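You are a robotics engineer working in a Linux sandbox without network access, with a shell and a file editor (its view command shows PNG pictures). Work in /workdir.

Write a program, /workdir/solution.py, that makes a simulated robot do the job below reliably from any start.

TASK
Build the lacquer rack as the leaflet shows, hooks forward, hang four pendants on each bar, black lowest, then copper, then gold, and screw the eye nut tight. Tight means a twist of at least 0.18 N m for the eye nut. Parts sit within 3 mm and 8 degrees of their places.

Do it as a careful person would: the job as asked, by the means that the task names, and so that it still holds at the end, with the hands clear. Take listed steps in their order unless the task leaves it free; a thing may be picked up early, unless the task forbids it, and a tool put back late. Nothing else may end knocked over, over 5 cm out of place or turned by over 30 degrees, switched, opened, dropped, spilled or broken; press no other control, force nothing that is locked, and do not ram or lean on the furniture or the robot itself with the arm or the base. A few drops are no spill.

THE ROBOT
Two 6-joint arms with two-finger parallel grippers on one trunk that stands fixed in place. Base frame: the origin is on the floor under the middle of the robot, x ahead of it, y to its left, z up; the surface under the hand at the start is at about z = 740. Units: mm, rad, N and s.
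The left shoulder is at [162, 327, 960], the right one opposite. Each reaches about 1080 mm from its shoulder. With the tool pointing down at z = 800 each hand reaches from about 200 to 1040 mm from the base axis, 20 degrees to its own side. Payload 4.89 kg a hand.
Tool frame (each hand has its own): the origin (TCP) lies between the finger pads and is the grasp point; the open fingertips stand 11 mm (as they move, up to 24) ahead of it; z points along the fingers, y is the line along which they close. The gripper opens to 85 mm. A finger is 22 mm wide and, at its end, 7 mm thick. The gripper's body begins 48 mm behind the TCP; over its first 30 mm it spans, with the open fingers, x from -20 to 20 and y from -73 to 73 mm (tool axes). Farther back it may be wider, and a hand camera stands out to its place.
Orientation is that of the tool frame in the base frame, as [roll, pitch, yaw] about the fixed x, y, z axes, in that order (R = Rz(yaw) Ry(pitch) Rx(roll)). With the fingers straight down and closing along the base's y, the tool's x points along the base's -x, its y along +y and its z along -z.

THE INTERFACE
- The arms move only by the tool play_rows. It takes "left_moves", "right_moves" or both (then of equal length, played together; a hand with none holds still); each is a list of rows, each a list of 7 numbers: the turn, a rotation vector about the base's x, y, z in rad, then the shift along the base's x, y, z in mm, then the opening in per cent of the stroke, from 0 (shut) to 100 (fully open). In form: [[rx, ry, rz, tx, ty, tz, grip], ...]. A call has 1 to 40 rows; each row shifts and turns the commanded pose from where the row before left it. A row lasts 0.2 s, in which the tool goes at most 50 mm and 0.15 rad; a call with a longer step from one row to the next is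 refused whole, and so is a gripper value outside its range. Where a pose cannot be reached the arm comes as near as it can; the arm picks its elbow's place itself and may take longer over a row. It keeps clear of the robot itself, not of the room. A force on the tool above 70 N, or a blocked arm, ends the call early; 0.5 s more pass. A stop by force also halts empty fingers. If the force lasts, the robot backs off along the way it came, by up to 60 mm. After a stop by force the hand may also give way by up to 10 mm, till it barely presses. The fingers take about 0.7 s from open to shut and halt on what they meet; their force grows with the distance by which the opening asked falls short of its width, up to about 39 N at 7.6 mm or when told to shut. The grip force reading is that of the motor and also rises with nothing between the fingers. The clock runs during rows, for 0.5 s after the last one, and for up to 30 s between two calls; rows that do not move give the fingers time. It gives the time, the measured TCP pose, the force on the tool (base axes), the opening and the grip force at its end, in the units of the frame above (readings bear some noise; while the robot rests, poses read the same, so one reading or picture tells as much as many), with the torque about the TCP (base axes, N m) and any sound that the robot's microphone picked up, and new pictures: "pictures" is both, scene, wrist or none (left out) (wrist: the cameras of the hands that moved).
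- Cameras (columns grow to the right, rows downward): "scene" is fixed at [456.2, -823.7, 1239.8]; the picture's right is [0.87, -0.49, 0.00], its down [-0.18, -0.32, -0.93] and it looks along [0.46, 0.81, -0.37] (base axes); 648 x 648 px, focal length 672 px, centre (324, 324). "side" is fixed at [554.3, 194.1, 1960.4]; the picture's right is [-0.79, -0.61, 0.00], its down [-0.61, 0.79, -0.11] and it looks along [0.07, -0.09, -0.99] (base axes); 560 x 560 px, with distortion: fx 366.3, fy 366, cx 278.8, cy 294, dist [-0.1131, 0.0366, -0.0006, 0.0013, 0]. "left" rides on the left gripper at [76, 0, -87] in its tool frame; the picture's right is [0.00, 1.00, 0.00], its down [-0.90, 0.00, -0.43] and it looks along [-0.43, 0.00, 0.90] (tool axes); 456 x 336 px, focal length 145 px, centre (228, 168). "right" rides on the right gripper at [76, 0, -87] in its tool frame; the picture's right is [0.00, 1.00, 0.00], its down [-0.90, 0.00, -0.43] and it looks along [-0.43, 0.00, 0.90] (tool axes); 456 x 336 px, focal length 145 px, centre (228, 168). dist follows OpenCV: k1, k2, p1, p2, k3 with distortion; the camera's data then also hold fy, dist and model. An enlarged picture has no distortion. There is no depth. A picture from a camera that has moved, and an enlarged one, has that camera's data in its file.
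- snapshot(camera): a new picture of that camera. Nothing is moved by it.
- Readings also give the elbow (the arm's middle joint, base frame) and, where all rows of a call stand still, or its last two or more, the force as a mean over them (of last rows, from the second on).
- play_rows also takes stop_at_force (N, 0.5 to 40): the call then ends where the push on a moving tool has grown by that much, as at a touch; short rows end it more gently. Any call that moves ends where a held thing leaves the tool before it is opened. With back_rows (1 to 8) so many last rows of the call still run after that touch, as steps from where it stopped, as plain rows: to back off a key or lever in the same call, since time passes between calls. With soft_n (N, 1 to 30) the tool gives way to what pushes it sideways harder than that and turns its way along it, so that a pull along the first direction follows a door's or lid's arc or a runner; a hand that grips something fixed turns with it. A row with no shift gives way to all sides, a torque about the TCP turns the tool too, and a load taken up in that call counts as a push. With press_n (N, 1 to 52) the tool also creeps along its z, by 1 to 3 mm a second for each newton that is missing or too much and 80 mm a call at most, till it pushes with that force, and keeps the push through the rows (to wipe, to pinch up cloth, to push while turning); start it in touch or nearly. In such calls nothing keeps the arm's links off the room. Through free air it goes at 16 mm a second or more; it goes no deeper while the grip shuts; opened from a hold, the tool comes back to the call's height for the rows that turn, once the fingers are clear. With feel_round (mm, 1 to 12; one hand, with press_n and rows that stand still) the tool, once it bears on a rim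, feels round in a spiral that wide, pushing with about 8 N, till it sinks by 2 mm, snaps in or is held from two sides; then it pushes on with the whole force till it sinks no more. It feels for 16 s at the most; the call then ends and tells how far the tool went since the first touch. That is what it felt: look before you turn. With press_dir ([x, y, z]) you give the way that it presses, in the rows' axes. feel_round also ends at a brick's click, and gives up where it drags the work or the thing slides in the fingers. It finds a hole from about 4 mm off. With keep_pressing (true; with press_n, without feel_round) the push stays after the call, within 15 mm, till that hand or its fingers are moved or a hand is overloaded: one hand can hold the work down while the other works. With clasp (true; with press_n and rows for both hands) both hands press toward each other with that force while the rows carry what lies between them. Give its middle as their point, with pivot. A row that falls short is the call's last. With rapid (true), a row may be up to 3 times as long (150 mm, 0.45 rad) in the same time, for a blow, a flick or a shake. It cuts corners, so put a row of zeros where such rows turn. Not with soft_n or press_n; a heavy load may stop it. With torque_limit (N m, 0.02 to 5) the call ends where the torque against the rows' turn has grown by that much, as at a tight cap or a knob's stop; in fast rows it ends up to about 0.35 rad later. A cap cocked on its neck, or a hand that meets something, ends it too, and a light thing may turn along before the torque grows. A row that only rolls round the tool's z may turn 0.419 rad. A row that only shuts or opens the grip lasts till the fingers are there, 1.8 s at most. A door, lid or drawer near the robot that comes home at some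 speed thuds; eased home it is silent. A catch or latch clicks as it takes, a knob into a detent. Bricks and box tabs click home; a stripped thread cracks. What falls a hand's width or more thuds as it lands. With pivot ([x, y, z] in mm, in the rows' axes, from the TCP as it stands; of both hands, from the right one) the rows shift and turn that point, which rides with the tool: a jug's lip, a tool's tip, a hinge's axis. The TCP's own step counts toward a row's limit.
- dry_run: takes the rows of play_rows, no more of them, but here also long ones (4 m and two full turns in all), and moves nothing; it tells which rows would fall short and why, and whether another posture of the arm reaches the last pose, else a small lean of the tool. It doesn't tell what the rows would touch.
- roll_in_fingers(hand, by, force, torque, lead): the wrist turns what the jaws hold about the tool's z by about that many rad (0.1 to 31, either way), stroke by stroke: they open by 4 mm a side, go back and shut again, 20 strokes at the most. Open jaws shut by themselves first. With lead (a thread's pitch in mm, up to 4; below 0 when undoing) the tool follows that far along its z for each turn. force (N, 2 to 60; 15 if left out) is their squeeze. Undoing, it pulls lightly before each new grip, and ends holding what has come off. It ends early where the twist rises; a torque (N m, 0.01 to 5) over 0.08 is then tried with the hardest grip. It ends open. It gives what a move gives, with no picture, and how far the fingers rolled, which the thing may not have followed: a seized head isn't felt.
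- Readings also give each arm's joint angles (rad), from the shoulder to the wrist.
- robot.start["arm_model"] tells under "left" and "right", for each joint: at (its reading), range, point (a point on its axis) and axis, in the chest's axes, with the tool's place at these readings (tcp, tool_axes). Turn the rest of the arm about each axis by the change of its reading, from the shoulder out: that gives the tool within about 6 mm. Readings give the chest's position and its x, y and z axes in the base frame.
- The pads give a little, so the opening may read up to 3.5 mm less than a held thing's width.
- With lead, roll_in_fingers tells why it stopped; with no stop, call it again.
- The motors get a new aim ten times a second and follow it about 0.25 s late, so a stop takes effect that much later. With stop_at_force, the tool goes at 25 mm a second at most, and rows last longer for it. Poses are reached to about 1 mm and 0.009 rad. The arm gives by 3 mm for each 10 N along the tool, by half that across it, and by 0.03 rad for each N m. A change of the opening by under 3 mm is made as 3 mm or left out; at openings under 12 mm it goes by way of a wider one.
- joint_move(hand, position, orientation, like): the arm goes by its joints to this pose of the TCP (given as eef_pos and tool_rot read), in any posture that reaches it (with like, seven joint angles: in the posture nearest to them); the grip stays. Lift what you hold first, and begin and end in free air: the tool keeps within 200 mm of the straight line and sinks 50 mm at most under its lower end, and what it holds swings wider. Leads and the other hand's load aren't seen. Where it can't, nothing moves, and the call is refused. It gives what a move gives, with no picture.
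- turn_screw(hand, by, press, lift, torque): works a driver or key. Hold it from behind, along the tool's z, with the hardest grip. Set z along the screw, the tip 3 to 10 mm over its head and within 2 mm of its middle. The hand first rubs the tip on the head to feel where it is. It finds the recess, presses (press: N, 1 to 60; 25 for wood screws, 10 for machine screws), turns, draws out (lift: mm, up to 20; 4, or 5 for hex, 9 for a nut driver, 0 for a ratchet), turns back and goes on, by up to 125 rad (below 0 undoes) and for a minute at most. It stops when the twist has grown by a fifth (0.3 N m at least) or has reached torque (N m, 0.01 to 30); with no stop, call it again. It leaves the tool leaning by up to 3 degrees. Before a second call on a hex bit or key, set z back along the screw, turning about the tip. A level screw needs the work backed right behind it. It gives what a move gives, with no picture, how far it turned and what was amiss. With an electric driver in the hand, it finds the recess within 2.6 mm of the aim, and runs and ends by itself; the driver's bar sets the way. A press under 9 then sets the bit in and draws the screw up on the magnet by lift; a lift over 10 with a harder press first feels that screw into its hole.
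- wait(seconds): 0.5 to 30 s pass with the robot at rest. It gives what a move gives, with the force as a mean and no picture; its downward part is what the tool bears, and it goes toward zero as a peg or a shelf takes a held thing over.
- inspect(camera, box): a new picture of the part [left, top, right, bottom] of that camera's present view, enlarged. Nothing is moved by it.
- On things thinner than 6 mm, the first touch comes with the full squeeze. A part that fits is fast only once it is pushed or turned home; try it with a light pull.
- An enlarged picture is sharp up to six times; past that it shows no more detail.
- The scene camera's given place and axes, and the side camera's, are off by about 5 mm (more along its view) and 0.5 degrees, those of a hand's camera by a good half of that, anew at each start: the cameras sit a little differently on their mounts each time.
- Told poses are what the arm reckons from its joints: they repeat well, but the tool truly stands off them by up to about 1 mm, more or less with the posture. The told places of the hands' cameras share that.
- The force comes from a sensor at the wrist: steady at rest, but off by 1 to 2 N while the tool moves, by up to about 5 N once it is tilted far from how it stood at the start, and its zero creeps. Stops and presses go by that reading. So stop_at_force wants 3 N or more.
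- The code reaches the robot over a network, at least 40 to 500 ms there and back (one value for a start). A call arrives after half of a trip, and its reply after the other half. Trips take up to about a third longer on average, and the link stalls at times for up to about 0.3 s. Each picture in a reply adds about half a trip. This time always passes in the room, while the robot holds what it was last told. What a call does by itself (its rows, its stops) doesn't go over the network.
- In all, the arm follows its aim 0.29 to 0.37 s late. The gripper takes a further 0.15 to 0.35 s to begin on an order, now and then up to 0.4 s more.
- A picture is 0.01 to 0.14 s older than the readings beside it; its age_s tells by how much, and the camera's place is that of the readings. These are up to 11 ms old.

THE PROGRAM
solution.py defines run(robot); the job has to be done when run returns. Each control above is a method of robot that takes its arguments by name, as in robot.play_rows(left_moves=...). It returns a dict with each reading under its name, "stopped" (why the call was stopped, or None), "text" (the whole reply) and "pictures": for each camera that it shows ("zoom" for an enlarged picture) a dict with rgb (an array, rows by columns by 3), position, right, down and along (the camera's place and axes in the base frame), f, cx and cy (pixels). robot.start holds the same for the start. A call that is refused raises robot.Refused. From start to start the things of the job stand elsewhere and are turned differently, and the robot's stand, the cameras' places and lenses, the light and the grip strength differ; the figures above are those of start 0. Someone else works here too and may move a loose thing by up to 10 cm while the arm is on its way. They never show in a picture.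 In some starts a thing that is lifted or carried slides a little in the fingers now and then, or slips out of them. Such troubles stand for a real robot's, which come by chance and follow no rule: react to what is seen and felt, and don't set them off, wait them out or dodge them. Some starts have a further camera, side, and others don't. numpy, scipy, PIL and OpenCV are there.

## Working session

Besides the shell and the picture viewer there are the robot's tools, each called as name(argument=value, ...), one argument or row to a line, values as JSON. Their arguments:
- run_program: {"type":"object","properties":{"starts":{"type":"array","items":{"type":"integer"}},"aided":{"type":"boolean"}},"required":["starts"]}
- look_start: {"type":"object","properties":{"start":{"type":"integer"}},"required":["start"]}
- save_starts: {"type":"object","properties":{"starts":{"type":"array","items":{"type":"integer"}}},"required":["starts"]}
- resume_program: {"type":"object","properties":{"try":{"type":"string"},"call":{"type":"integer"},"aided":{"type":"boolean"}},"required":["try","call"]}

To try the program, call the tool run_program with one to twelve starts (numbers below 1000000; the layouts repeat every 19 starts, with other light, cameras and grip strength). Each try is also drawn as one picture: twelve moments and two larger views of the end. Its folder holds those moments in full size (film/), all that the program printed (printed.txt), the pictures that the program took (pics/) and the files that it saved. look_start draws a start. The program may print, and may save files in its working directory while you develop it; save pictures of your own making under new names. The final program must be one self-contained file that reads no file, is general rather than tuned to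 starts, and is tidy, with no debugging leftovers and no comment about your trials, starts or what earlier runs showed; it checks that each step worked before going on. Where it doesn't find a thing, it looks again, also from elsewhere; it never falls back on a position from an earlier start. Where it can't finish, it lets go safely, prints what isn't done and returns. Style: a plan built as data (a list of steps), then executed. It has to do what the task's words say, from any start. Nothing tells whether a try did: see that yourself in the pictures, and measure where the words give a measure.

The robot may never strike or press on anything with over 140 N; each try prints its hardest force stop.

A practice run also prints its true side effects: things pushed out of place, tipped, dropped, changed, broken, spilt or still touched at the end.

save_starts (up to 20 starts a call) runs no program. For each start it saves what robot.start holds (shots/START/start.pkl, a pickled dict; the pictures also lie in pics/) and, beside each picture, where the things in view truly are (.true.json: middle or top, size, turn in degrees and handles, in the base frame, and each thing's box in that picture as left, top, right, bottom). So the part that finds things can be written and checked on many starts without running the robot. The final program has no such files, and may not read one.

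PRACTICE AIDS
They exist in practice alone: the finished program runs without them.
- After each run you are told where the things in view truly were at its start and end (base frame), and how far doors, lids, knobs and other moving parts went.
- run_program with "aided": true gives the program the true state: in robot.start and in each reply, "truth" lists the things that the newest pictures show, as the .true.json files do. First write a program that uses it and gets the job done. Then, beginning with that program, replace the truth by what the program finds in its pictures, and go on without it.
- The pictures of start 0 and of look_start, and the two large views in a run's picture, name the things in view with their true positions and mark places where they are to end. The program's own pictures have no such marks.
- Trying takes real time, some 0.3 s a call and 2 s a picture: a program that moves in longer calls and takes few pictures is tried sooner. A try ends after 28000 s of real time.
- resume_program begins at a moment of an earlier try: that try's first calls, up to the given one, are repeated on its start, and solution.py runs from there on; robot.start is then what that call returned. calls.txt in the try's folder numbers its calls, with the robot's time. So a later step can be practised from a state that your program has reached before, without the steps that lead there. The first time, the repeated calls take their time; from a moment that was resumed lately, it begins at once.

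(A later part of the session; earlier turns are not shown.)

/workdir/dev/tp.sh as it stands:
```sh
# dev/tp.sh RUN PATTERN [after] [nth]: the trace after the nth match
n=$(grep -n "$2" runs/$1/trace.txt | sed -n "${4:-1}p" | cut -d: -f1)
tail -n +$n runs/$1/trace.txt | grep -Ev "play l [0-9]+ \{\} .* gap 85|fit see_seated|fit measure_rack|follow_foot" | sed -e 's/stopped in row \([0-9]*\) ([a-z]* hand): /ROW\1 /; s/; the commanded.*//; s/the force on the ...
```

View /workdir/runs/029_start106/film.png

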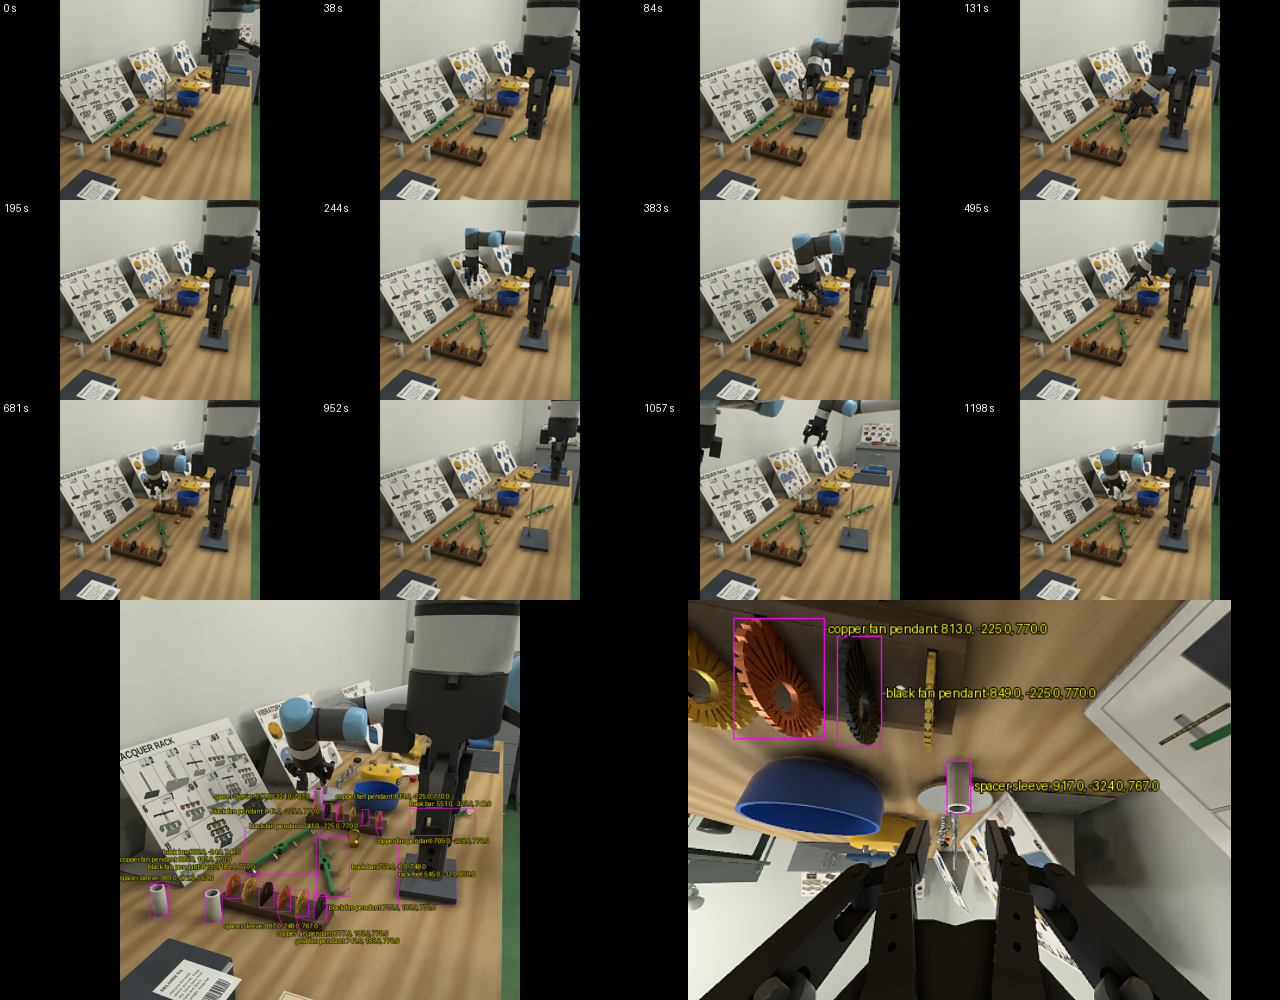

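```bash
cd /workdir; cat dev/src/60_moves.py
```

```text
# ---------------------------------------------------------------- grips and moves

APPROACH = 75.0
LEAST_ROOM = 1.5
OWN_BENCH = 470.0   # how far to either side of the rack a part may be put down
STEEP_ENOUGH = -0.5   # the upward part of the fingers' direction, at most
FINISHED_RACK = Piece(box((-10, 35), (-140, 140), (0, POST_TOP))).skin(8.0)


@dataclass(eq=False)
class Grip:
    pose: Pose       # the tool in the thing's frame
    width: float     # of the thing between the pads, or None where it will turn as the fingers shut
    opening: float   # on the way in and out
    cost: float = 0.0
    sink: float = 0.0   # how much lower the fingertips feel for what the thing lies on


def grip_at(point, rotation, behind_tips, width, opening, cost=0.0, aside=0.0):
    """A grip that has a point of the thing some way behind the fingertips."""
    in_tool = vec(aside, 0, fingertip(width or 20) - behind_tips)
    return Grip(Pose(point - rotation @ in_tool, rotation), width, opening, cost)


def pinch(yaw, lean, roll):
    """A grip from any side on the nut as it lies. It takes the body, unless it leans and would close along the nut:
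    then the lowest corners of the pads take base and ring."""
    lying, R = RESTS["nut"][0].pose, tool(yaw, lean, roll)
    askew, corners = abs(wrap(2 * yaw)) / 2, lying @ SHAPES["nut"].corners
    cost, lengthwise = askew / 10 + lean / 25, lean and askew > 40
    if lengthwise:
        ends = corners[np.argsort(corners @ R[:, 1])[[0, -1]]]
        grip = grip_at((*ends.mean(0)[:2], 4.5), R, 2.5, None, 60, cost, -8 if roll else 8)
    else:
        x, y, z = lying @ vec(0, 0, 5.5)
        grip = grip_at((x, y, 23 if askew > 40 else z), R, 3 if lean else 9, None, 38 if askew < 20 else 46, cost)
    return replace(grip, pose=lying.inverse() @ grip.pose, sink=6.0 * lengthwise)


def disc_grip(spin, lean, roll, cost):
    """A grip across a pendant that stands; `lean` is from its face."""
    return grip_at((0, 0, 0), turn(X, spin) @ tool(180, lean, roll), 4.5, 50, 60, cost, 6 if roll else -6)


def rim_grip(spin, lean, roll, cost):
    """A grip across a pendant that lies flat, with the lowest corners of the pads."""
    corner = 0 if lean == 90 else -11 * math.cos(math.radians(roll))
    grip = grip_at(turn(X, spin) @ (0.7, 0, 1), turn(X, spin) @ tool(180, lean, roll), 0, 50, 60, cost, corner)
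    return replace(grip, sink=6.0)


ROLLS, SIDES, INNER_HOOKS = (0, 180), (90, -90), HOOKS[:2]
# For each kind, grips in levels. Those of level 0 can fit it to the rack; those of a higher level can leave it
# on the bench so that the level below works.
GRIPS = {
    "foot": [
        [grip_at((0, 0, 70), tool(yaw, lean), 10, width, 36, width - 8 + (lean - 40) / 4)
         for yaw, width in ((90, 8), (-90, 8), (0, 16), (180, 16)) for lean in (40, 48)]],
    "sleeve": [
        [grip_at((0, 0, 36), tool(0, lean, roll), depth, 26, 42, cost) for lean, roll, depth, cost in
         ((40, 0, 10, 0), (48, 0, 10, 2), (54, 180, 10, 4), (48, 0, 3, 5), (56, 0, 4, 5))],
        [grip_at((0, 0, 36), tool(0, lean, roll), 6 - (lean == 70), 26, 38, abs(wrap(4 * lean)) / 80)
         for lean in (0, 20, 40, 54, 70, 90) for roll in ROLLS]],
    "bar": [
        [grip_at((0, 0, 14.5), tool(yaw, 40), 6.5, 22, 38) for yaw in SIDES],
        [grip_at((0, 0, 12), tool(yaw, lean, roll), 4.5 if lean else 9, 22, 36, lean / 20)
         for yaw in SIDES for lean in (0, 20, 40) for roll in ROLLS] +
        [grip_at((18, y, 9.5), tool(180, lean), 0, 5, 21, 5 + abs(lean - 35) / 4)
         for y in INNER_HOOKS for lean in (25, 35, 42)],
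        [grip_at((0, 0, 8), tool(180, 90, roll) @ turn(Y, lean), 5, 16, 32, abs(lean) / 20)
         for roll in SIDES for lean in (0, -20, 20)] +
        [grip_at((17, y, 8.5), tool(180, lean, roll), 0, 5, 21)
         for y in INNER_HOOKS for lean in (135, 142) for roll in ROLLS],
        [grip_at((0, 0, 4), turn(X, 180) @ tool(yaw, lean, roll), 4.5 if lean else 9, 22, 36, lean / 20)
         for yaw in SIDES for lean in (0, 20, 40) for roll in ROLLS]],
    "pendant": [
        [disc_grip(0, *how) for how in ((15, 0, 0), (24, 0, 3), (8, 0, 4), (17, 180, 5), (6, 180, 6), (-8, 180, 7))] +
        [disc_grip(spin, lean, 0, 6 + abs(spin) / 10) for spin in (-24, -12, 12, 24) for lean in (15, 24)] +
        [rim_grip(spin, lean, 0, 6 + abs(spin) / 10 + (60 - lean) / 10) for spin in (0, -20, 20) for lean in (60, 50)],
        [grip(spin, lean, 0, abs(spin) / 10) for spin in (0, -8, 8)
         for grip, lean in ((disc_grip, 15), (disc_grip, 30), (rim_grip, 48), (rim_grip, 42))],
        [disc_grip(spin, lean, roll, 1 + roll / 90) for spin in range(0, 360, 10)
         for lean, roll in ((15, 0), (24, 0), (40, 0), (60, 0), (10, 180))] +
        [rim_grip(spin, lean, roll, 2 + (90 - lean) / 10) for spin in range(0, 360, 20)
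         for lean, roll in ((90, 0), (70, 0), (70, 180), (52, 0), (35, 0))]],
    "nut": [
        [grip_at((0, 0, 4.5), tool(90), 0, 26, 44)],
        [grip_at((0, 0, 5), tool(0, 65.6, 180), 4, 26, 46), grip_at((0, 0, 5), tool(0, 56.6), 4, 26, 46, 2)] +
        [grip_at((0, 0, 4 + lean / 6), tool(90, lean, roll), 0, 26, 44, lean / 20)
         for lean in (0, 20, 40) for roll in ROLLS],
        [pinch(*how) for how in itertools.product(range(0, 360, 15), (0, 25, 33, 38, 42, 52), ROLLS)]],
}
SLOT_LIFT, LOW_LIFT = 55.0, 12.0
LIFTS = {"foot": LOW_LIFT, "sleeve": 20.0, "bar": 20.0, "pendant": LOW_LIFT, "nut": 20.0}


def backed(pose, distance):
    return pose + -distance * pose.R[:, 2]


def most_tip(kind, rest):
    """How far from a rest a thing may be let go, and still fall into it."""
    return {"nut": 13.0, "pendant": 65.0 * abs(rest[2, 0])}.get(kind, 0.0)


@functools.lru_cache(maxsize=None)
def workable(kind, level, up):
    """The grips of a level that come from above and clear the bench, with a direction of the thing's frame up."""
    def works(at, grip):
        lowest = ((at @ hand_shape(grip.opening).corners) @ up).min()
        return at.R[:, 2] @ up <= STEEP_ENOUGH and lowest > (SHAPES[kind].corners @ up).min()

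    return [grip for grip in GRIPS[kind][level] if any(works(twin @ grip.pose, grip) for twin in TWINS[kind])]


def way_in(kind, seat):
    """The poses through which a thing comes to its seat in the rack."""
    if kind == "pendant":
        hole = ((75, 15), (44, 14.5), (33, 13), (21, 4), (20.5, -2.5))
        return [seat @ Pose(vec(forward, 0, height - EYE_HEIGHT) - HUNG) for forward, height in hole]
    return [seat + (LOW_LIFT if kind == "foot" else TABLE + STUD_TOP + 4 - seat.p[2]) * Z, seat]


def way_out(kind, pose):
    """Where the hand goes when it has let go of a thing in the rack."""
    if kind == "pendant":
        return pose + (20 * Z - 50 * unit(pose.R[:, 2] * (1, 1, 0)))
    return backed(pose, APPROACH)


@dataclass(eq=False)
class Move:
    thing: Thing
    hand: str
    grip: Grip
    twin: Pose           # the turn of the thing's frame that the grip refers to
    lift: float          # how far it goes straight up at first
    score: float
    target: Pose = None  # where the thing is to go
    origin: Pose = None  # where it was gripped
    held: Pose = None    # the thing in the tool's frame, once it is gripped


def strain(hand, pose):
    """A cost for postures near the arm's limits."""
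    joints = arm_posture(hand, pose)[0]
    return 3 * ramp(np.minimum(joints - JOINT_LOW, JOINT_HIGH - joints), 0.5, 0).max()


class Planner:
    """Chooses hand, grip and target for one thing."""

    def __init__(self, world, thing, seat=None, rack_finished=False):
        self.world, self.thing, self.kind, self.site = world, thing, thing.kind, world.site
        self.seat = seat or thing.kind == "bar" and self.site @ Pose((PLATE_TOP + SLEEVE_LENGTH) * Z)
        self.lift = SLOT_LIFT if world.slot_of(thing) else LIFTS[thing.kind]
        self.fitting, extra = {}, [self.site @ FINISHED_RACK] * rack_finished
        self.spaces = {hand: Space(world, hand, home(OTHER[hand]), thing, extra) for hand in HANDS}

    def later(self):
        return Planner(self.world, self.thing, rack_finished=True)

    def pick_room(self, hand, grip, pose):
        """The room for gripping the thing at a pose, or for leaving it there."""
        at, space = pose @ grip.pose, self.spaces[hand]
        if at.R[2, 2] > STEEP_ENOUGH:
            return BLOCKED
        room = space.room(at, grip.width or 20)
        if room >= LEAST_ROOM:
            room = min(room, space.along([backed(at, APPROACH), at], grip.opening))
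        if room >= LEAST_ROOM:
            room = space.room(at + self.lift * Z, grip.width or 20, limit=room)
        return room

    def picks(self, grips, pose):
        for hand, grip, twin in itertools.product(HANDS, grips, TWINS[self.kind]):
            room = self.pick_room(hand, grip, pose @ twin)
            if room >= LEAST_ROOM:
                score = min(room, 12) - grip.cost - strain(hand, pose @ twin @ grip.pose)
                yield Move(self.thing, hand, grip, twin, self.lift, score - (SIDE[hand] * pose.p[1] < 0))

    def best_picks(self, grips):
        return sorted(self.picks(grips, self.thing.pose), key=lambda move: -move.score)

    def seatings(self, hand, grip):
        """Scores and poses of the ways to bring the thing to its seat with a grip."""
        space, seat = self.spaces[hand], self.seat
        for twin in SPINS if self.kind in ("sleeve", "nut") else SPINS[:1]:
            sliding = [self.thing.pose + LOW_LIFT * Z] if self.kind == "foot" else []
            poses = [pose @ twin @ grip.pose for pose in sliding + way_in(self.kind, seat)]
            room = space.along(poses, grip.width)
            if room >= LEAST_ROOM:
                room = min(room, space.along([way_out(self.kind, poses[-1]), poses[-1]], grip.opening))
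            if room >= LEAST_ROOM:
                facing = abs(wrap(np.degrees(chart(hand, poses[0])[5])))
                yield min(room, 12) - max(strain(hand, pose) for pose in poses) - facing / 60, seat @ twin

    def direct(self):
        """The best move that takes the thing from where it is to its seat, or None."""
        moves, seatings = [], {}
        for move in self.best_picks(GRIPS[self.kind][0]):
            key = move.hand, move.grip
            if key not in seatings:
                seatings[key] = max(self.seatings(move.hand, move.grip), key=lambda pair: pair[0], default=None)
                if seatings[key]:
                    score, target = seatings[key]
                    way = np.linalg.norm((target.p - self.thing.pose.p)[:2])
                    moves.append(replace(move, score=move.score + score - way / 80, target=target))
        return max(moves, key=lambda move: move.score, default=None)

    def free_places(self, lie, avoid):
        """Poses on free bench that the work doesn't need, for the thing as it is turned in `lie`, the nearest first."""
        taken = [thing.pose @ thing.shape.skin for thing in self.world.things if thing is not self.thing]
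        taken += [stand.pose @ Piece(STAND_AREA).skin(8.0) for stand in self.world.all("stand")]
        taken += [piece.skin(8.0) for piece in self.world.work_space.pieces]
        taken = np.vstack(taken + [thing.pose.p + Piece(turned((100, 0), (100, 9))).skin(8.0) for thing in avoid])
        away = cKDTree(thin_out(taken[:, :2], 5.0)).query(FLOOR[..., :2], distance_upper_bound=100)[0]
        away = np.minimum(away, self.world.elbow_room - 20)
        outline_ = thin_out((self.thing.shape.skin @ lie.T)[:, :2], 10.0)
        middles = FLOOR[::4, ::4][((away > 30) & (np.abs(FLOOR[..., 1] - self.site.p[1]) < OWN_BENCH))[::4, ::4]]
        places = []
        for yaw in range(0, 360, 30):
            cells = (middles[:, None, :2] + outline_ @ turn(Z, yaw)[:2, :2].T - FLOOR[0, 0, :2]) / (3 * CELL)
            room = ndimage.map_coordinates(away, np.moveaxis(cells, -1, 0), order=0).min(1)
            cost = np.linalg.norm(middles - self.thing.pose.p, axis=1) + abs(wrap(yaw)) / 3 - 4 * np.minimum(room, 50)
            places += [(c, Pose(middle, turn(Z, yaw) @ lie)) for c, middle, r in zip(cost, middles, room) if r > 24]
        return [pose for _, pose in sorted(places, key=lambda pair: pair[0])]

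    def resting(self, pose, grip=None):
        """The pose raised or lowered till the thing, or else a finger, comes down on the bench."""
        lowest = (pose @ self.thing.shape.corners)[:, 2].min()
        if grip:
            lowest = min(lowest, (pose @ grip.pose @ hand_shape(round(grip.width or 20)).corners)[:, 2].min() - 1)
        return pose + (TABLE - lowest) * Z

    def fits(self, hand, grip):
        """Whether a hand can bring the thing to its seat with a grip, as far as that is known."""
        if (hand, grip) not in self.fitting:
            self.fitting[hand, grip] = not self.seat or any(self.seatings(hand, grip))
        return self.fitting[hand, grip]

    def useful(self, level, R):
        """The grips of a level that may serve when the thing is turned so."""
        grips = workable(self.kind, level, tuple(R[2].round(3)))
        return [grip for grip in grips if level or any(self.fits(hand, grip) for hand in HANDS)]

    def handy(self, pose, level=0, least=8):
        """Whether a grip of a level will work well on the thing at a pose, however far the rack has grown."""
        return any(pick.score + pick.grip.cost > least and (level or self.fits(pick.hand, pick.grip))
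                   for pick in self.later.picks(self.useful(level, pose.R), pose))

    def lies(self, move, level):
        """The turns in which a move can leave the thing for a grip of a level, each with the rest that follows."""
        rests = [levelled(self.kind, self.thing.pose @ move.twin).R] * (self.kind != "pendant")
        for rest, twin in itertools.product(RESTS[self.kind], TWINS[self.kind][:2]):
            if rest.level and all(angle((rest.pose @ twin).R[2], R[2]) > 20 for R in rests):
                rests.append((rest.pose @ twin).R)
        for rest in rests:
            along = rest @ move.grip.pose.R[:, 2]
            lie = turn(np.cross(along, -Z) + 1e-9, np.clip(angle(along, -Z) - 45, 0, most_tip(self.kind, rest))) @ rest
            if (lie @ move.grip.pose.R)[2, 2] <= STEEP_ENOUGH and self.useful(level, rest):
                yield lie, rest

    def relocation(self, level, avoid=(), snug=False):
        """A move with grips of a level to a free place, far from some things, where the level before works; or None.

        A snug one may brush the clutter on its way to the thing."""
        if level >= len(GRIPS[self.kind]):
            return None
        picks = (Planner(self.world.pared, self.thing) if snug else self).best_picks(GRIPS[self.kind][level])
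        for move in [move for move in picks if move in [other for other in picks if other.hand == move.hand][:3]]:
            for lie, rest in self.lies(move, level - 1):
                for place in self.free_places(lie, avoid)[:1500]:
                    target = self.resting(place, move.grip)
                    if arm_posture(move.hand, target @ move.grip.pose, slack=-0.2) is None:
                        continue
                    settled = self.resting(Pose(target.p, target.R @ lie.T @ rest))
                    if self.pick_room(move.hand, move.grip, target) >= 7 and self.handy(settled, level - 1):
                        return replace(move, target=target)
        return None
```

```bash
cd /workdir; cat dev/src/50_world.py; grep -n "MATCH" dev/src/40_fit.py dev/src/45_survey.py
```

```text
# ---------------------------------------------------------------- what is on the bench

KIT = (("foot", "slate", 1), ("bar", "green", 3), ("sleeve", "white", 3), ("nut", "gold", 1),
       ("pendant", "black", 4), ("pendant", "copper", 4), ("pendant", "gold", 4))
FLOOR, LEVELS = BENCH[::3, ::3], np.arange(0, 330, 3 * CELL)
# What the work needs of the bench round the foot and round a stand, each in its own frame.
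WORK_AREA = box((-50, 105), (-150, 150), (0, 60))
STAND_AREA = box((-125, 125), (-55, 55), (0, 20))


@dataclass(eq=False)
class Thing:
    kind: str
    colour: str
    pose: Pose
    seat: Pose = None   # its place in the foot's frame, once it is a part of the rack
    sure: bool = True   # false from when a hand goes for it till it is seen again

    @property
    def shape(self):
        return SHAPES[self.kind]

    @property
    def middle(self):
        return self.pose @ self.shape.pieces[0].middle

    @property
    def part(self):
        return self.kind, self.colour

    @property
    def name(self):
        return f"{self.colour} pendant" if self.kind == "pendant" else self.kind


def overlap(a, b):
    return (np.linalg.norm(a.pose.p - b.pose.p) < 300
            and a.shape.distance(a.pose.inverse() @ (b.pose @ b.shape.skin), 1.0) < -1.0)


def carve(views, things):
    """Which cells of the space over the floor plan the clutter may fill.

    It ends where a view sees through to bare wood or to a known thing. It is tall only where the views agree
    on its colour, or where it is broad and reaches out of the pictures."""
    skins = np.vstack([thing.pose @ thing.shape.skin for thing in things] + [np.zeros((0, 3))])
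    size = (*FLOOR.shape[:2], len(LEVELS))
    solid, seen = np.ones(size, bool), np.zeros(size, np.uint8)
    from_above, from_anywhere = np.full((2, *size, 4), -9, np.float16)
    for view in views:
        known = view.depths(skins)
        clear = cv2.medianBlur(((view.likeness("wood") > 0.4) | (known > 0)).astype(np.float32), 3)
        clear, known = cv2.erode(clear, np.ones((3, 3), np.uint8)), cv2.dilate(known, np.ones((3, 3), np.uint8))
        hues = cv2.erode(np.dstack([view.tint[..., :2], -view.tint[..., :2]]), np.ones((5, 5), np.uint8))
        for layer, level in enumerate(LEVELS):
            (pixels, shown), rays = view.shows(FLOOR + level * Z), FLOOR + level * Z - view.camera.p
            depth, steep = np.linalg.norm(rays, axis=-1), unit(rays)[..., 2] < -0.55
            hidden = sample(known, np.rint(pixels))
            shown &= (steep | (level < 200)) & ((hidden == 0) | (depth < hidden + 25))
            solid[shown, layer] &= sample(clear, pixels[shown]) < 0.5
            for bounds, chosen in ((from_above, shown & steep), (from_anywhere, shown)):
                bounds[chosen, layer] = np.maximum(bounds[chosen, layer], sample(hues, pixels[chosen]))
            seen[:, :, layer] += shown & steep
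    clash_above, clash = ((bounds[..., :2] + bounds[..., 2:]).max(-1) > 0.2 for bounds in (from_above, from_anywhere))
    tops = solid[..., :1] * solid * (LEVELS + LEVELS[1])
    agreed = (tops * np.logical_and.accumulate(solid & ((seen >= 2) & ~clash | (LEVELS < 70)), 2)).max(2)
    unseen = (tops * ~np.logical_or.accumulate(clash_above & (LEVELS > 110), 2)).max(2)
    broad = ndimage.grey_opening(unseen * (unseen > 115), 11, mode="nearest")
    return solid & (LEVELS < np.maximum(agreed, broad)[..., None])


def shell(solid):
    """Points on the outside of some filled cells."""
    return FLOOR[0, 0] + np.argwhere(solid & ~ndimage.binary_erosion(solid, border_value=1)) * 3 * CELL


def pith(solid):
    """The filled cells without their outer two, though not without the middle of a thin thing."""
    depth = ndimage.distance_transform_edt(solid, sampling=(1, 1, 9))
    return solid & (depth >= np.minimum(ndimage.maximum_filter(depth, (3, 3, 1)), 3))


@dataclass(eq=False)
class World:
    """The things of the job, the clutter round them and the free bench between."""
    things: list = field(default_factory=list)
    lost: list = field(default_factory=list)        # missing things, where they were last known
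    searched: list = field(default_factory=list)    # suspects that have come to nothing since
    clutter: np.ndarray = None      # points on the clutter, taken generously
    core: np.ndarray = None         # the same, taken sparingly
    bench: np.ndarray = None        # a map of where the bench is
    elbow_room: np.ndarray = None   # a map of how far it is free of clutter
    bare: np.ndarray = None         # a map of where nothing but the job's things stood at first
    decoys: dict = None             # for each colour of a part, a map of the clutter that has it too

    def all(self, kind):
        return [thing for thing in self.things if thing.kind == kind]

    @property
    def is_read(self):
        return len(self.all("foot")) == 1 and len(self.all("stand")) == 2

    @property
    def foot(self):
        return self.all("foot")[0]

    @property
    def rack(self):
        return [thing for thing in self.things if thing.seat]

    @property
    def loose(self):
        return [thing for thing in self.things if not thing.seat and thing.kind not in ("foot", "stand")]

    @property
    def pared(self):
        """The world with no more of the clutter than is surely there."""
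        return replace(self, clutter=self.core)

    def lacking(self):
        found = collections.Counter(thing.part for thing in self.things)
        return [(kind, colour) for kind, colour, count in KIT if found[kind, colour] < count]

    def slots(self):
        return [stand.pose @ Pose((x, 0, SLOT_HEIGHT)) for stand in self.all("stand") for x in SLOTS]

    def slot_of(self, thing):
        """The slot that a thing stands in, or None."""
        for slot in self.slots() if thing.kind == "pendant" else ():
            if np.linalg.norm(slot.p - thing.pose.p) < 8 and abs(slot.R[:, 0] @ thing.pose.R[:, 0]) > 0.9:
                return slot
        return None

    def free_round(self, points):
        """How far the bench is free of clutter round each point."""
        return ndimage.map_coordinates(self.elbow_room, ((points - FLOOR[0, 0])[:, :2] / (3 * CELL)).T, order=0)

    @property
    def site(self):
        """Where the rack is built: before the stands, where both hands reach its top. The foot keeps its heading."""
        if self.foot.seat:
            return self.foot.pose
        x, y, _ = np.mean([stand.pose.p for stand in self.all("stand")], 0)
        middle = vec(max(x - 255, 470) - 30 * self.foot.pose.R[0, 0], np.clip(y, -130, 130), TABLE)
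        sites = [Pose(middle + (dx, dy, 0), self.foot.pose.R) for dx in (0, 20, 40) for dy in (0, -30, 30)]
        return max(sites, key=lambda site: min(self.free_round(site @ WORK_AREA).min(), 15))

    @property
    def work_space(self):
        """The room that the rack needs at its site, and the foot on its way there."""
        way = np.vstack([pose @ (PLATE * (1, 1, 3)) for pose in (self.foot.pose, self.site)])
        return Shape([self.site @ WORK_AREA, way])

    def shift_rack(self, pose):
        """Gives the foot a new pose, and all that sits on it too."""
        change = pose @ self.foot.pose.inverse()
        for thing in {self.foot, *self.rack}:
            thing.pose = change @ thing.pose

    def around(self, thing):
        """The shapes and poses of the things that may hide a thing."""
        return [(other.shape, other.pose) for other in self.things
                if other is not thing and np.linalg.norm(other.pose.p[:2] - thing.pose.p[:2]) < 260]

    def is_new(self, thing):
        return all(np.linalg.norm(other.middle - thing.middle) > 14 for other in self.all(thing.kind))

    def settle(self, thing):
        """Lays a thing that is nearly at rest onto the bench or the foot's plate, and lifts any other out of them."""
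        level = levelled(thing.kind, thing.pose)
        corners, level_corners = thing.pose @ thing.shape.corners, level @ thing.shape.corners
        below = self.foot.pose.inverse() @ vec(*thing.middle[:2], TABLE + 8)
        on_plate = self.foot.shape.coloured[0].distance(below) < 0
        ground = TABLE + PLATE_TOP * on_plate
        is_level = np.abs(level_corners - corners)[:, 2].max() < 3 or thing.kind == "nut"
        if is_level and abs(level_corners[:, 2].min() - ground) < 5:
            thing.pose = level + (ground - level_corners[:, 2].min()) * Z
        else:
            thing.pose = thing.pose + max(0.0, TABLE - corners[:, 2].min()) * Z

    def read(self, views):
        """Finds the things as they are laid out."""
        wood = ndimage.binary_opening(top_view(views, like("wood"), 0) > 0.5, np.ones((9, 9)))
        self.bench = ndimage.binary_closing(np.logical_or.accumulate(wood, 0), np.ones((1, 61)), border_value=1)
        stands = search(views, "stocked stand", "brown", self.bench, 4, (), RESTS["stocked stand"])[:2]
        self.things = [Thing("stand", "brown", stand.pose) for stand in stands if stand.score > GOOD_MATCH]
        self.things += [Thing("pendant", colour, slot) for slot in self.slots()
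                        if (colour := pendant_colour(views, slot))]
        for kind, colour, count in (part for part in KIT if part[0] != "pendant"):
            for found in search(views, kind, colour, self.bench, 4 * count, (), RESTS[kind][:1]):
                thing = Thing(kind, colour, levelled(kind, found.pose))
                is_wanted = found.match > GOOD_MATCH and thing.part in self.lacking()
                if is_wanted and not any(overlap(other, thing) for other in self.things):
                    self.things.append(thing)
        self.map_clutter(views)
        cluttered = ndimage.zoom(self.elbow_room, 3, order=0)[:len(BENCH), :BENCH.shape[1]] < 10
        self.bare = ~cluttered & (ndimage.maximum_filter(self.unknown(views), 5) < 0.3)
        self.decoys = {}
        for _, colour, _ in KIT:
            coloured = top_view(views, like(*shades(colour)[-1]), 8) > 0.2
            self.decoys[colour] = cluttered & ndimage.binary_dilation(coloured, iterations=4)

    def unknown(self, views):
        """A map of what stands on the bench besides the known things."""
        bodies = [thing.pose @ piece.corners for thing in self.things for piece in thing.shape.pieces]
        return top_view(views, not_wood, 22, bodies)

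    def map_clutter(self, views):
        area = ndimage.binary_erosion(self.bench[::3, ::3], iterations=2, border_value=1)
        solid = carve(views, self.things) & area[..., None]
        self.elbow_room = ndimage.distance_transform_edt(area & ~solid[..., 0]) * 3 * CELL
        self.clutter, self.core = shell(ndimage.maximum_filter(solid, (2, 2, 1))) - (CELL, CELL, 0), shell(pith(solid))

    def confirms(self, views, thing):
        """Whether the views of a survey show a thing in its place."""
        free = resting_freedoms(thing.kind, thing.pose, 1.5)
        found = fit(thing.shape, thing.colour, thing.pose, nearest_views(views, thing.middle), free, self.around(thing))
        return thing.sure and found.match > 0.45

    def follow_foot(self, views):
        """Finds the foot again, with all that sits on it, if it has been moved."""
        if not self.confirms(views, self.foot):
            for found in search(views, "foot", "slate", self.bench, 3, (), RESTS["foot"])[:1]:
                about = found.pose.R[:, 0] @ self.foot.pose.R[:, 0] < 0
                self.shift_rack(found.pose @ Pose(50 * X, turn(Z, 180)) if about else found.pose)
        self.foot.sure = True

    def review(self, views):
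        """Counts the loose things as lost whose places are in doubt."""
        gone = [thing for thing in self.loose
                if not (thing.sure if thing.kind == "pendant" else self.confirms(views, thing))]
        missing = self.lacking()
        self.lost = gone + [thing for thing in self.lost if thing.part in missing]
        self.searched = [thing for thing in self.searched if thing.part in missing]
        self.things = [thing for thing in self.things if thing not in gone]

    def unexplained(self, colour):
        """The bench without the places that are known to have a colour."""
        known = [within(thing.middle, 14) for thing in self.things if thing.colour == colour]
        return self.bench & ~np.any([self.decoys[colour], *known], 0)

    def identify(self, views, suspect):
        """A thing of a suspect's kind as it lies, if close views show one round it."""
        kind, colour, others = suspect.kind, suspect.colour, self.around(suspect)
        found = search_fallen(views, kind, colour, self.unexplained(colour) & within(suspect.middle, 120), others)
        free = resting_freedoms(kind, suspect.pose, 2.0, True)
        found.append(best_spin(views, kind, colour, suspect.pose, free, others))
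        found = [one for one in found if can_lie(kind, one, others)]
        for slot in self.slots() if kind == "pendant" else ():
            if np.linalg.norm(slot.p - suspect.middle) < 90 and self.is_new(Thing(kind, colour, slot)):
                found.append(best_spin(views, kind, colour, slot, slot_freedoms(slot), others))
        for one in sorted(found, key=lambda one: -one.score):
            thing = Thing(kind, colour, one.pose)
            if one.match >= FAIR_MATCH and one.worst >= 0.25 and one.count >= 130 and self.is_new(thing):
                self.settle(thing)
                # In a slot the eye is hard to see; it is taken to be on top till the pendant is seen in the hand.
                thing.pose = self.slot_of(thing) or thing.pose
                return thing
        return None

    def suspects(self, views, kind, colour):
        """Things that the views of a survey hint at, or that were lost, the likeliest first."""
        others = [(thing.shape, thing.pose) for thing in self.things]
        found = search(views, kind, colour, self.unexplained(colour), 3, others, RESTS[kind])
        poses = [slot for slot in self.slots() if kind == "pendant" and pendant_colour(views, slot) == colour]
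        poses += [one.pose for one in found if one.match > GOOD_MATCH]
        news = ndimage.gaussian_filter((self.bare & (self.unknown(views) > 0.4)).astype(float), 4)
        poses += [Pose(BENCH[cell]) @ RESTS[kind][0].pose for cell in peaks(news, 0.12, 6)]
        for thing in self.lost:
            if thing.part == (kind, colour):
                poses.append(thing.pose + min(0.0, TABLE + 5 - (thing.pose @ thing.shape.corners)[:, 2].min()) * Z)
        poses.append(self.foot.pose @ Pose(30 * X) @ RESTS[kind][0].pose)
        poses += [one.pose for one in found if one.match <= GOOD_MATCH]
        return [thing for pose in poses if self.is_new(thing := Thing(kind, colour, pose))]

    def searches(self, suspect):
        """How often a suspect has been searched for in vain."""
        return sum(other.part == suspect.part and np.linalg.norm((other.middle - suspect.middle)[:2]) < 30
                   for other in self.searched)
dev/src/40_fit.py:5:CLEAR_MATCH, GOOD_MATCH, FAIR_MATCH, POOR_MATCH = 0.7, 0.6, 0.5, 0.35
dev/src/45_survey.py:172:    return -4 < gap < (30 if found.match > CLEAR_MATCH else 6)
```

```bash
cd /workdir; grep -h "fit see_resting" runs/027_*/trace.txt runs/029_*/trace.txt | grep -v pendant | awk '{m=substr($6,2)+0; if (m<0.62) print}' | cut -c1-130 | sort -k6 | head -40; echo; bash dev/tp.sh 029_start43 "PICK nut" 60 | tail -50
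```

```text
[110 288s]   fit see_resting bar m0.00 e0.01 n224 d (0.0,-0.0,0.0) (0.0,0.0,0.0) at (770.2,29.0,740.0) 151.7
[138 342s]   fit see_resting bar m0.24 e0.31 n221 d (-5.8,-8.4,0.0) (0.0,0.0,0.1) at (823.4,-38.0,740.0) -149.6
[62 143s]   fit see_resting bar m0.26 e0.62 n243 d (2.2,-1.0,0.0) (0.0,0.0,-2.7) at (712.2,-1.0,740.0) 117.1
[73 158s]   fit see_resting bar m0.30 e0.47 n247 d (-3.2,-11.6,0.0) (0.0,0.0,0.4) at (616.8,228.4,740.0) -89.7
[306 769s]   fit see_resting sleeve m0.46 e0.00 n220 d (0.3,0.4,0.0) (0.0,0.0,0.0) at (917.0,-323.7,740.0) -88.6
[186 506s]   fit see_resting sleeve m0.46 e0.00 n220 d (0.3,0.7,0.0) (0.0,0.0,0.0) at (917.1,-323.3,740.0) -90.9
[426 1028s]   fit see_resting sleeve m0.46 e0.00 n220 d (0.4,0.4,0.0) (0.0,0.0,0.0) at (917.2,-323.7,740.0) -90.6
[346 856s]   fit see_resting sleeve m0.47 e0.00 n220 d (-0.1,0.7,0.0) (0.0,0.0,0.0) at (916.8,-323.3,740.0) -81.7
[226 594s]   fit see_resting sleeve m0.48 e0.00 n220 d (-0.1,0.3,0.0) (0.0,0.0,0.0) at (916.8,-323.7,740.0) -83.0
[386 943s]   fit see_resting sleeve m0.48 e0.00 n220 d (-0.1,0.4,0.0) (0.0,0.0,0.0) at (916.7,-323.7,740.0) -83.8
[266 681s]   fit see_resting sleeve m0.48 e0.00 n220 d (0.4,0.1,0.0) (0.0,0.0,0.0) at (917.1,-323.8,740.0) -77.3
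[506 1197s]   fit see_resting sleeve m0.49 e0.00 n220 d (-0.2,0.3,0.0) (0.0,0.0,0.0) at (916.7,-323.9,740.0) -80.2
[466 1112s]   fit see_resting sleeve m0.49 e0.00 n220 d (0.1,0.2,0.0) (0.0,0.0,0.0) at (916.8,-323.7,740.0) -84.6
[146 419s]   fit see_resting sleeve m0.49 e0.00 n220 d (0.3,-0.2,0.0) (0.0,0.0,0.0) at (917.1,-324.1,740.0) -84.1
[260 664s]   fit see_resting sleeve m0.52 e0.00 n220 d (0.2,-0.2,0.0) (0.0,0.0,0.0) at (819.1,199.7,740.0) -60.0
[97 253s]   fit see_resting sleeve m0.55 e0.00 n220 d (0.9,0.5,0.0) (0.0,0.0,0.0) at (912.0,205.4,740.0) 15.0
[255 606s]   fit see_resting sleeve m0.56 e0.00 n220 d (-0.3,-1.6,0.0) (0.0,0.0,0.0) at (739.0,58.3,740.0) -90.0

[94 242s] PICK nut (766,-57,757) left w26 lean43>-120 s11 -> (770,-60,745) up (-0.22,0.00,0.97)
[97 269s]   fit see_resting nut m0.75 e0.00 n339 d (0.2,-0.7,0.0) (-7.0,-12.4,4.4) at (766.1,-58.0,756.6) -79.9
[98 273s] p l 8 {'stop_': 10} (776.2,-41.6,770.1) F (0.8,0.7,-0.7) gap 46.5 
[99 276s] p l 1 {} (775.9,-42.3,770.3) F (0.6,0.1,-0.1) gap 25.2 
[101 286s] p l 2 {'stop_': 10} (770.0,-44.8,763.1) F (0.3,-0.5,2.0) gap 25.2 
[103 289s] p l 1 {} (770.0,-44.6,763.0) F (0.4,-0.2,-1.0) gap 45.9 
[104 290s] EXAMINE nut(770,-62,754)up(-0.22,0.00,0.97)
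[111 312s] search_fallen m0.88/0.84 n470 at (770.2,-59.8,741.0) up(-0.00,-0.00,1.00) | m0.88/0.84 n470 at (770.2,-59.8,741.0) up(-0.00,-0.00,1.00)
[111 312s] best_spin m0.59/0.50 n464 at (770.2,-59.2,741.3) up(0.09,-0.01,1.00)
[111 312s]   -> nut(770,-60,749)up(-0.00,0.00,1.00)
[111 312s] PICK sleeve (699,-102,740) right w26 lean40>-105 s16 -> (523,27,756) up (0.00,0.00,1.00)
[113 343s]   fit see_resting sleeve m0.72 e0.00 n220 d (-0.1,-0.4,0.0) (0.0,0.0,0.0) at (699.3,-102.6,740.0) -105.0
[114 348s] p r 8 {'stop_': 10} (700.8,-93.8,786.6) F (0.0,-1.6,-2.3) gap 42.3 
[115 350s] p r 1 {} (700.8,-93.8,786.7) F (0.1,-1.5,-2.0) gap 26.1 
[117 359s]   fit see_held sleeve m0.70 e0.00 n136 d (0.0,0.9,-0.5) (-1.7,0.0,0.0) at (523.9,27.1,982.3) 89.6
[117 359s]   fit see_held sleeve m0.70 e0.00 n137 d (0.0,1.3,-0.7) (-1.4,0.0,0.0) at (523.9,27.6,982.2) 89.6
[118 359s]   fit see_post post m0.52 e0.00 n113 d (0.2,0.0,-0.3) (0.0,0.0,0.0) at (523.2,26.9,739.7) 179.6
[120 371s] p r 22 {'stop_': 15} (522.8,16.7,802.5) F (1.1,3.4,8.5) gap 26.1 
[121 374s] p r 1 {} (522.8,16.8,802.6) F (0.7,0.9,2.4) gap 41.7 
[123 375s] PICK bar (710,-1,740) right w22 lean40>52 s13 -> (523,27,810) up (0.00,0.00,1.00)
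[125 378s]   fit see_resting bar m0.99 e0.72 n223 d (0.1,1.2,0.0) (0.0,0.0,0.4) at (710.0,0.7,740.0) 142.2
[126 383s] p r 8 {'stop_': 10} (703.1,-7.9,768.4) F (0.0,1.4,0.8) gap 37.5 
[127 384s] p r 1 {} (703.1,-7.9,768.3) F (0.0,1.8,0.7) gap 21.9 
[129 388s]   fit see_held bar m0.96 e0.89 n145 d (-0.0,-0.4,0.3) (-0.0,0.0,-0.0) at (546.6,26.4,988.5) 179.9
[129 388s]   fit see_held bar m0.96 e0.88 n145 d (-0.0,-0.5,0.3) (-0.2,0.0,-0.0) at (546.6,26.3,988.6) 179.9
[130 388s]   fit see_post post m0.35 e0.00 n110 d (-0.0,-0.0,-0.2) (0.0,0.0,0.0) at (523.0,26.9,739.8) 179.6
[132 398s] p r 17 {'stop_': 15} (523.2,16.0,838.4) F (1.1,0.6,5.2) gap 21.9 
[133 400s] p r 1 {} (523.2,16.0,838.5) F (1.1,0.5,1.9) gap 38.4 
[135 402s] PICK black pendant (655,235,770) left w50 lean15>-0 s2 -> (503,65,800) up (0.00,0.00,1.00)
[138 410s]   fit see_resting pendant m0.80 e0.00 n153 d (-1.1,0.1,0.1) (-0.1,1.7,-0.0) at (654.3,234.8,770.1) 179.8
[139 414s] p l 8 {'stop_': 10} (644.6,235.1,785.0) F (-0.6,-0.3,-0.4) gap 60.0 
[140 416s] p l 1 {} (644.6,235.2,785.1) F (-0.7,-0.3,-0.6) gap 49.5 
[142 420s]   fit see_held pendant m0.67 e0.00 n224 d (-0.5,0.0,0.1) (-0.5,-4.2,0.0) at (448.2,64.7,816.2) 179.8
[142 420s]   fit see_held pendant m0.68 e0.00 n224 d (-1.3,0.0,0.7) (-0.4,-5.8,0.0) at (447.5,64.7,816.8) 179.8
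[142 420s] best_spin m0.69/0.68 n224 at (447.7,64.7,816.7) up(-0.10,0.01,1.00)
[143 420s]   fit hang bar m0.84 e0.80 n87 d (-0.0,-0.6,0.0) (1.6,-0.0,-0.2) at (523.0,26.3,810.0) 179.4
[144 426s] p l 19 {'stop_': 8} (494.7,65.1,816.4) F (-0.7,-0.5,-0.7) gap 49.5 
[145 428s] p l 1 {} (494.7,65.2,816.4) F (-0.5,-0.4,-0.4) gap 60.3 
[147 429s] PICK black pendant (692,-174,770) right w50 lean15>0 s2 -> (503,-10,800) up (0.00,0.00,1.00)
[150 436s]   fit see_resting pendant m0.79 e0.00 n154 d (-1.8,-0.1,0.1) (-0.6,2.3,-0.0) at (689.8,-174.4,770.1) -179.8
[151 441s] p r 8 {'stop_': 10} (680.6,-174.7,784.7) F (0.0,0.4,-0.4) gap 60.3 
[152 443s] p r 1 {} (680.5,-174.7,784.8) F (0.0,0.6,-0.2) gap 49.5 
[154 447s]   fit see_held pendant m0.64 e0.00 n225 d (-0.0,-0.0,0.4) (0.5,-1.7,-0.0) at (447.3,-10.2,817.3) 179.8
[154 447s]   fit see_held pendant m0.65 e0.00 n221 d (-1.2,0.0,0.5) (1.0,-5.5,-0.0) at (446.1,-10.2,817.5) 179.8
[154 447s] best_spin m0.65/0.65 n221 at (446.7,-10.2,817.0) up(-0.08,-0.02,1.00)
[155 447s]   fit hang bar m0.94 e0.83 n88 d (-0.0,-0.1,0.0) (-0.8,0.0,0.2) at (523.0,26.8,810.0) 179.8
[156 453s] p r 16 {'stop_': 8} (493.5,-10.1,814.7) F (-0.4,0.5,-0.8) gap 49.5 
[157 454s] p r 1 {} (493.4,-10.1,814.6) F (0.0,0.7,-0.3) gap 60.3 
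[159 456s] PICK black pendant (763,234,770) left w50 lean15>-0 s9 -> (504,140,800) up (0.00,0.00,1.00)
[162 463s]   fit see_resting pendant m0.77 e0.00 n153 d (-1.1,0.3,0.1) (-0.6,2.0,0.0) at (762.3,234.6,770.1) 179.7
```

```bash
cd /workdir; n=$(grep -n "PICK nut" runs/029_start43/trace.txt | wc -l); grep -n "PICK nut\|TROUBLE" runs/029_start43/trace.txt | cut -c1-150; tail -42 runs/029_start43/trace.txt | grep -v "see_seated pendant\|play l [0-9]* {} .* gap 85" | cut -c1-200; grep -h "see_seated\|best_spin" runs/029_start43/trace.txt | tail -22 | cut -c1-150
```

```text
45:[78 197s] PICK nut (816,-254,757) right wNone lean0>81 s10 -> (770,-60,757) up (-0.95,0.00,-0.32)
55:[94 242s] PICK nut (766,-57,757) left w26 lean43>-120 s11 -> (770,-60,745) up (-0.22,0.00,0.97)
239:[309 798s] TROUBLE stopped in row 5 (left hand): the held thing left the tool; the commanded pose is now the measured one
297:[378 954s] PICK nut (770,-60,740) right w26 lean0>-162 s13 -> (523,26,966) up (0.00,0.00,1.00)
310:[393 1175s] TROUBLE the nut isn't seen in its place
337:[430 1238s] PICK nut (544,23,966) left w26 lean0>0 s4 -> (545,24,966) up (0.00,0.00,1.00)
[417 1214s] follow_foot (546.1,23.6,740.0)
[424 1225s]   fit measure_rack foot m0.75 e0.30 n291 d (-0.6,0.4,0.0) (0.0,0.0,0.3) at (545.5,24.0,740.0) 163.9
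[424 1225s]   fit measure_rack post m0.05 e0.00 n95 d (-2.2,1.5,0.0) (0.0,0.0,0.0) at (543.3,25.5,740.0) 163.9
[430 1238s] best_spin m0.97/0.85 n85 at (544.4,23.1,966.5) up(0.00,0.00,1.00)
[430 1238s] review []
[430 1238s] PICK nut (544,23,966) left w26 lean0>0 s4 -> (545,24,966) up (0.00,0.00,1.00)
[433 1248s]   fit see_resting nut m0.72 e0.00 n232 d (1.1,0.0,0.0) (0.0,0.0,2.2) at (545.5,23.1,966.5) -120.5
[434 1252s]    play l 8 {'stop_': 10} (545.4,23.0,995.7) F (0.3,0.0,-0.2) gap 44.4 
[435 1254s]    play l 1 {} (545.3,22.9,995.9) F (-0.1,-1.6,-0.2) gap 26.1 
[436 1269s]    roll l 0 {'by': 31, 'lead': 1, 'torqu': 0.28, 'force': 20} (545.5,22.6,996.0) F (0.3,0.0,-0.3) gap 38.7 the twist at the wrist rose to the torque asked for
[437 1271s]    play l 1 {} (545.5,22.6,996.1) F (0.1,-0.2,-0.4) gap 44.1 
[430 1238s]   fit see_seated pendant m0.88 e0.00 n191 d (-0.0,0.3,-1.3) (-0.6,-2.1,0.4) at (495.2,-78.2,798.7) 164.3
[430 1238s]   fit see_seated pendant m0.95 e0.00 n195 d (1.1,-0.2,-0.3) (-0.3,-1.2,-0.9) at (538.0,65.4,869.7) 162.9
[430 1238s]   fit see_seated pendant m0.93 e0.00 n196 d (0.7,-0.1,-0.9) (-0.6,-1.5,-0.3) at (516.8,-6.6,869.1) 163.6
[430 1238s]   fit see_seated pendant m0.91 e0.00 n208 d (1.4,-0.4,0.3) (-0.2,-0.9,-2.2) at (559.0,137.2,870.3) 161.6
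[430 1238s]   fit see_seated pendant m0.90 e0.00 n224 d (-0.0,-0.5,-1.2) (-0.3,-1.4,1.0) at (495.2,-79.1,868.8) 164.9
[430 1238s]   fit see_seated pendant m0.87 e0.00 n220 d (0.5,-0.6,-0.6) (-0.4,-1.1,-0.3) at (537.4,65.0,939.4) 163.6
[430 1238s]   fit see_seated pendant m0.90 e0.00 n228 d (0.3,-0.9,-0.8) (-0.1,-0.9,0.0) at (516.3,-7.4,939.2) 163.9
[430 1238s]   fit see_seated pendant m0.83 e0.00 n235 d (0.1,-1.7,-0.0) (0.2,-0.3,-1.4) at (557.8,135.9,940.0) 162.5
[430 1238s]   fit see_seated pendant m0.78 e0.00 n253 d (-0.1,-0.5,-1.3) (0.2,-1.4,-0.3) at (495.2,-79.1,938.7) 163.6
[430 1238s] best_spin m0.97/0.85 n85 at (544.4,23.1,966.5) up(0.00,0.00,1.00)
[443 1281s]   fit see_seated pendant m0.91 e0.00 n172 d (1.7,-0.2,-0.3) (-0.7,-2.1,-1.2) at (538.5,65.4,799.7) 162.7
[443 1281s]   fit see_seated pendant m0.90 e0.00 n173 d (0.4,-0.3,-0.3) (-0.4,-2.1,-0.2) at (516.5,-6.8,799.7) 163.6
[443 1281s]   fit see_seated pendant m0.85 e0.00 n183 d (2.4,-0.5,0.7) (-0.8,-2.4,-1.6) at (560.1,137.1,800.7) 162.3
[443 1281s]   fit see_seated pendant m0.84 e0.00 n190 d (-0.4,0.6,-0.1) (-0.6,-2.1,0.1) at (494.8,-78.0,799.9) 164.0
[443 1281s]   fit see_seated pendant m0.95 e0.00 n194 d (1.0,-0.5,-0.0) (-0.3,-1.4,-0.8) at (537.9,65.1,870.0) 163.0
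[443 1281s]   fit see_seated pendant m0.93 e0.00 n196 d (0.5,-0.2,-0.3) (-0.4,-1.6,-0.8) at (516.6,-6.7,869.7) 163.1
[443 1281s]   fit see_seated pendant m0.90 e0.00 n207 d (1.5,-0.8,0.3) (-0.3,-1.2,-2.2) at (559.2,136.8,870.3) 161.6
[443 1281s]   fit see_seated pendant m0.89 e0.00 n223 d (-0.5,-0.3,-0.1) (-0.4,-1.4,0.7) at (494.8,-78.8,869.9) 164.6
[443 1281s]   fit see_seated pendant m0.89 e0.00 n219 d (0.4,-0.8,-0.2) (-0.1,-1.0,-0.8) at (537.3,64.7,939.8) 163.1
[443 1281s]   fit see_seated pendant m0.89 e0.00 n226 d (0.2,-1.1,-0.3) (-0.2,-0.9,-0.5) at (516.3,-7.6,939.7) 163.4
[443 1281s]   fit see_seated pendant m0.85 e0.00 n233 d (0.5,-2.0,-0.2) (0.3,-0.1,-1.1) at (558.2,135.6,939.8) 162.8
[443 1281s]   fit see_seated pendant m0.77 e0.00 n249 d (-0.4,-0.2,-0.7) (-0.1,-1.3,-1.3) at (494.8,-78.8,939.3) 162.6
```

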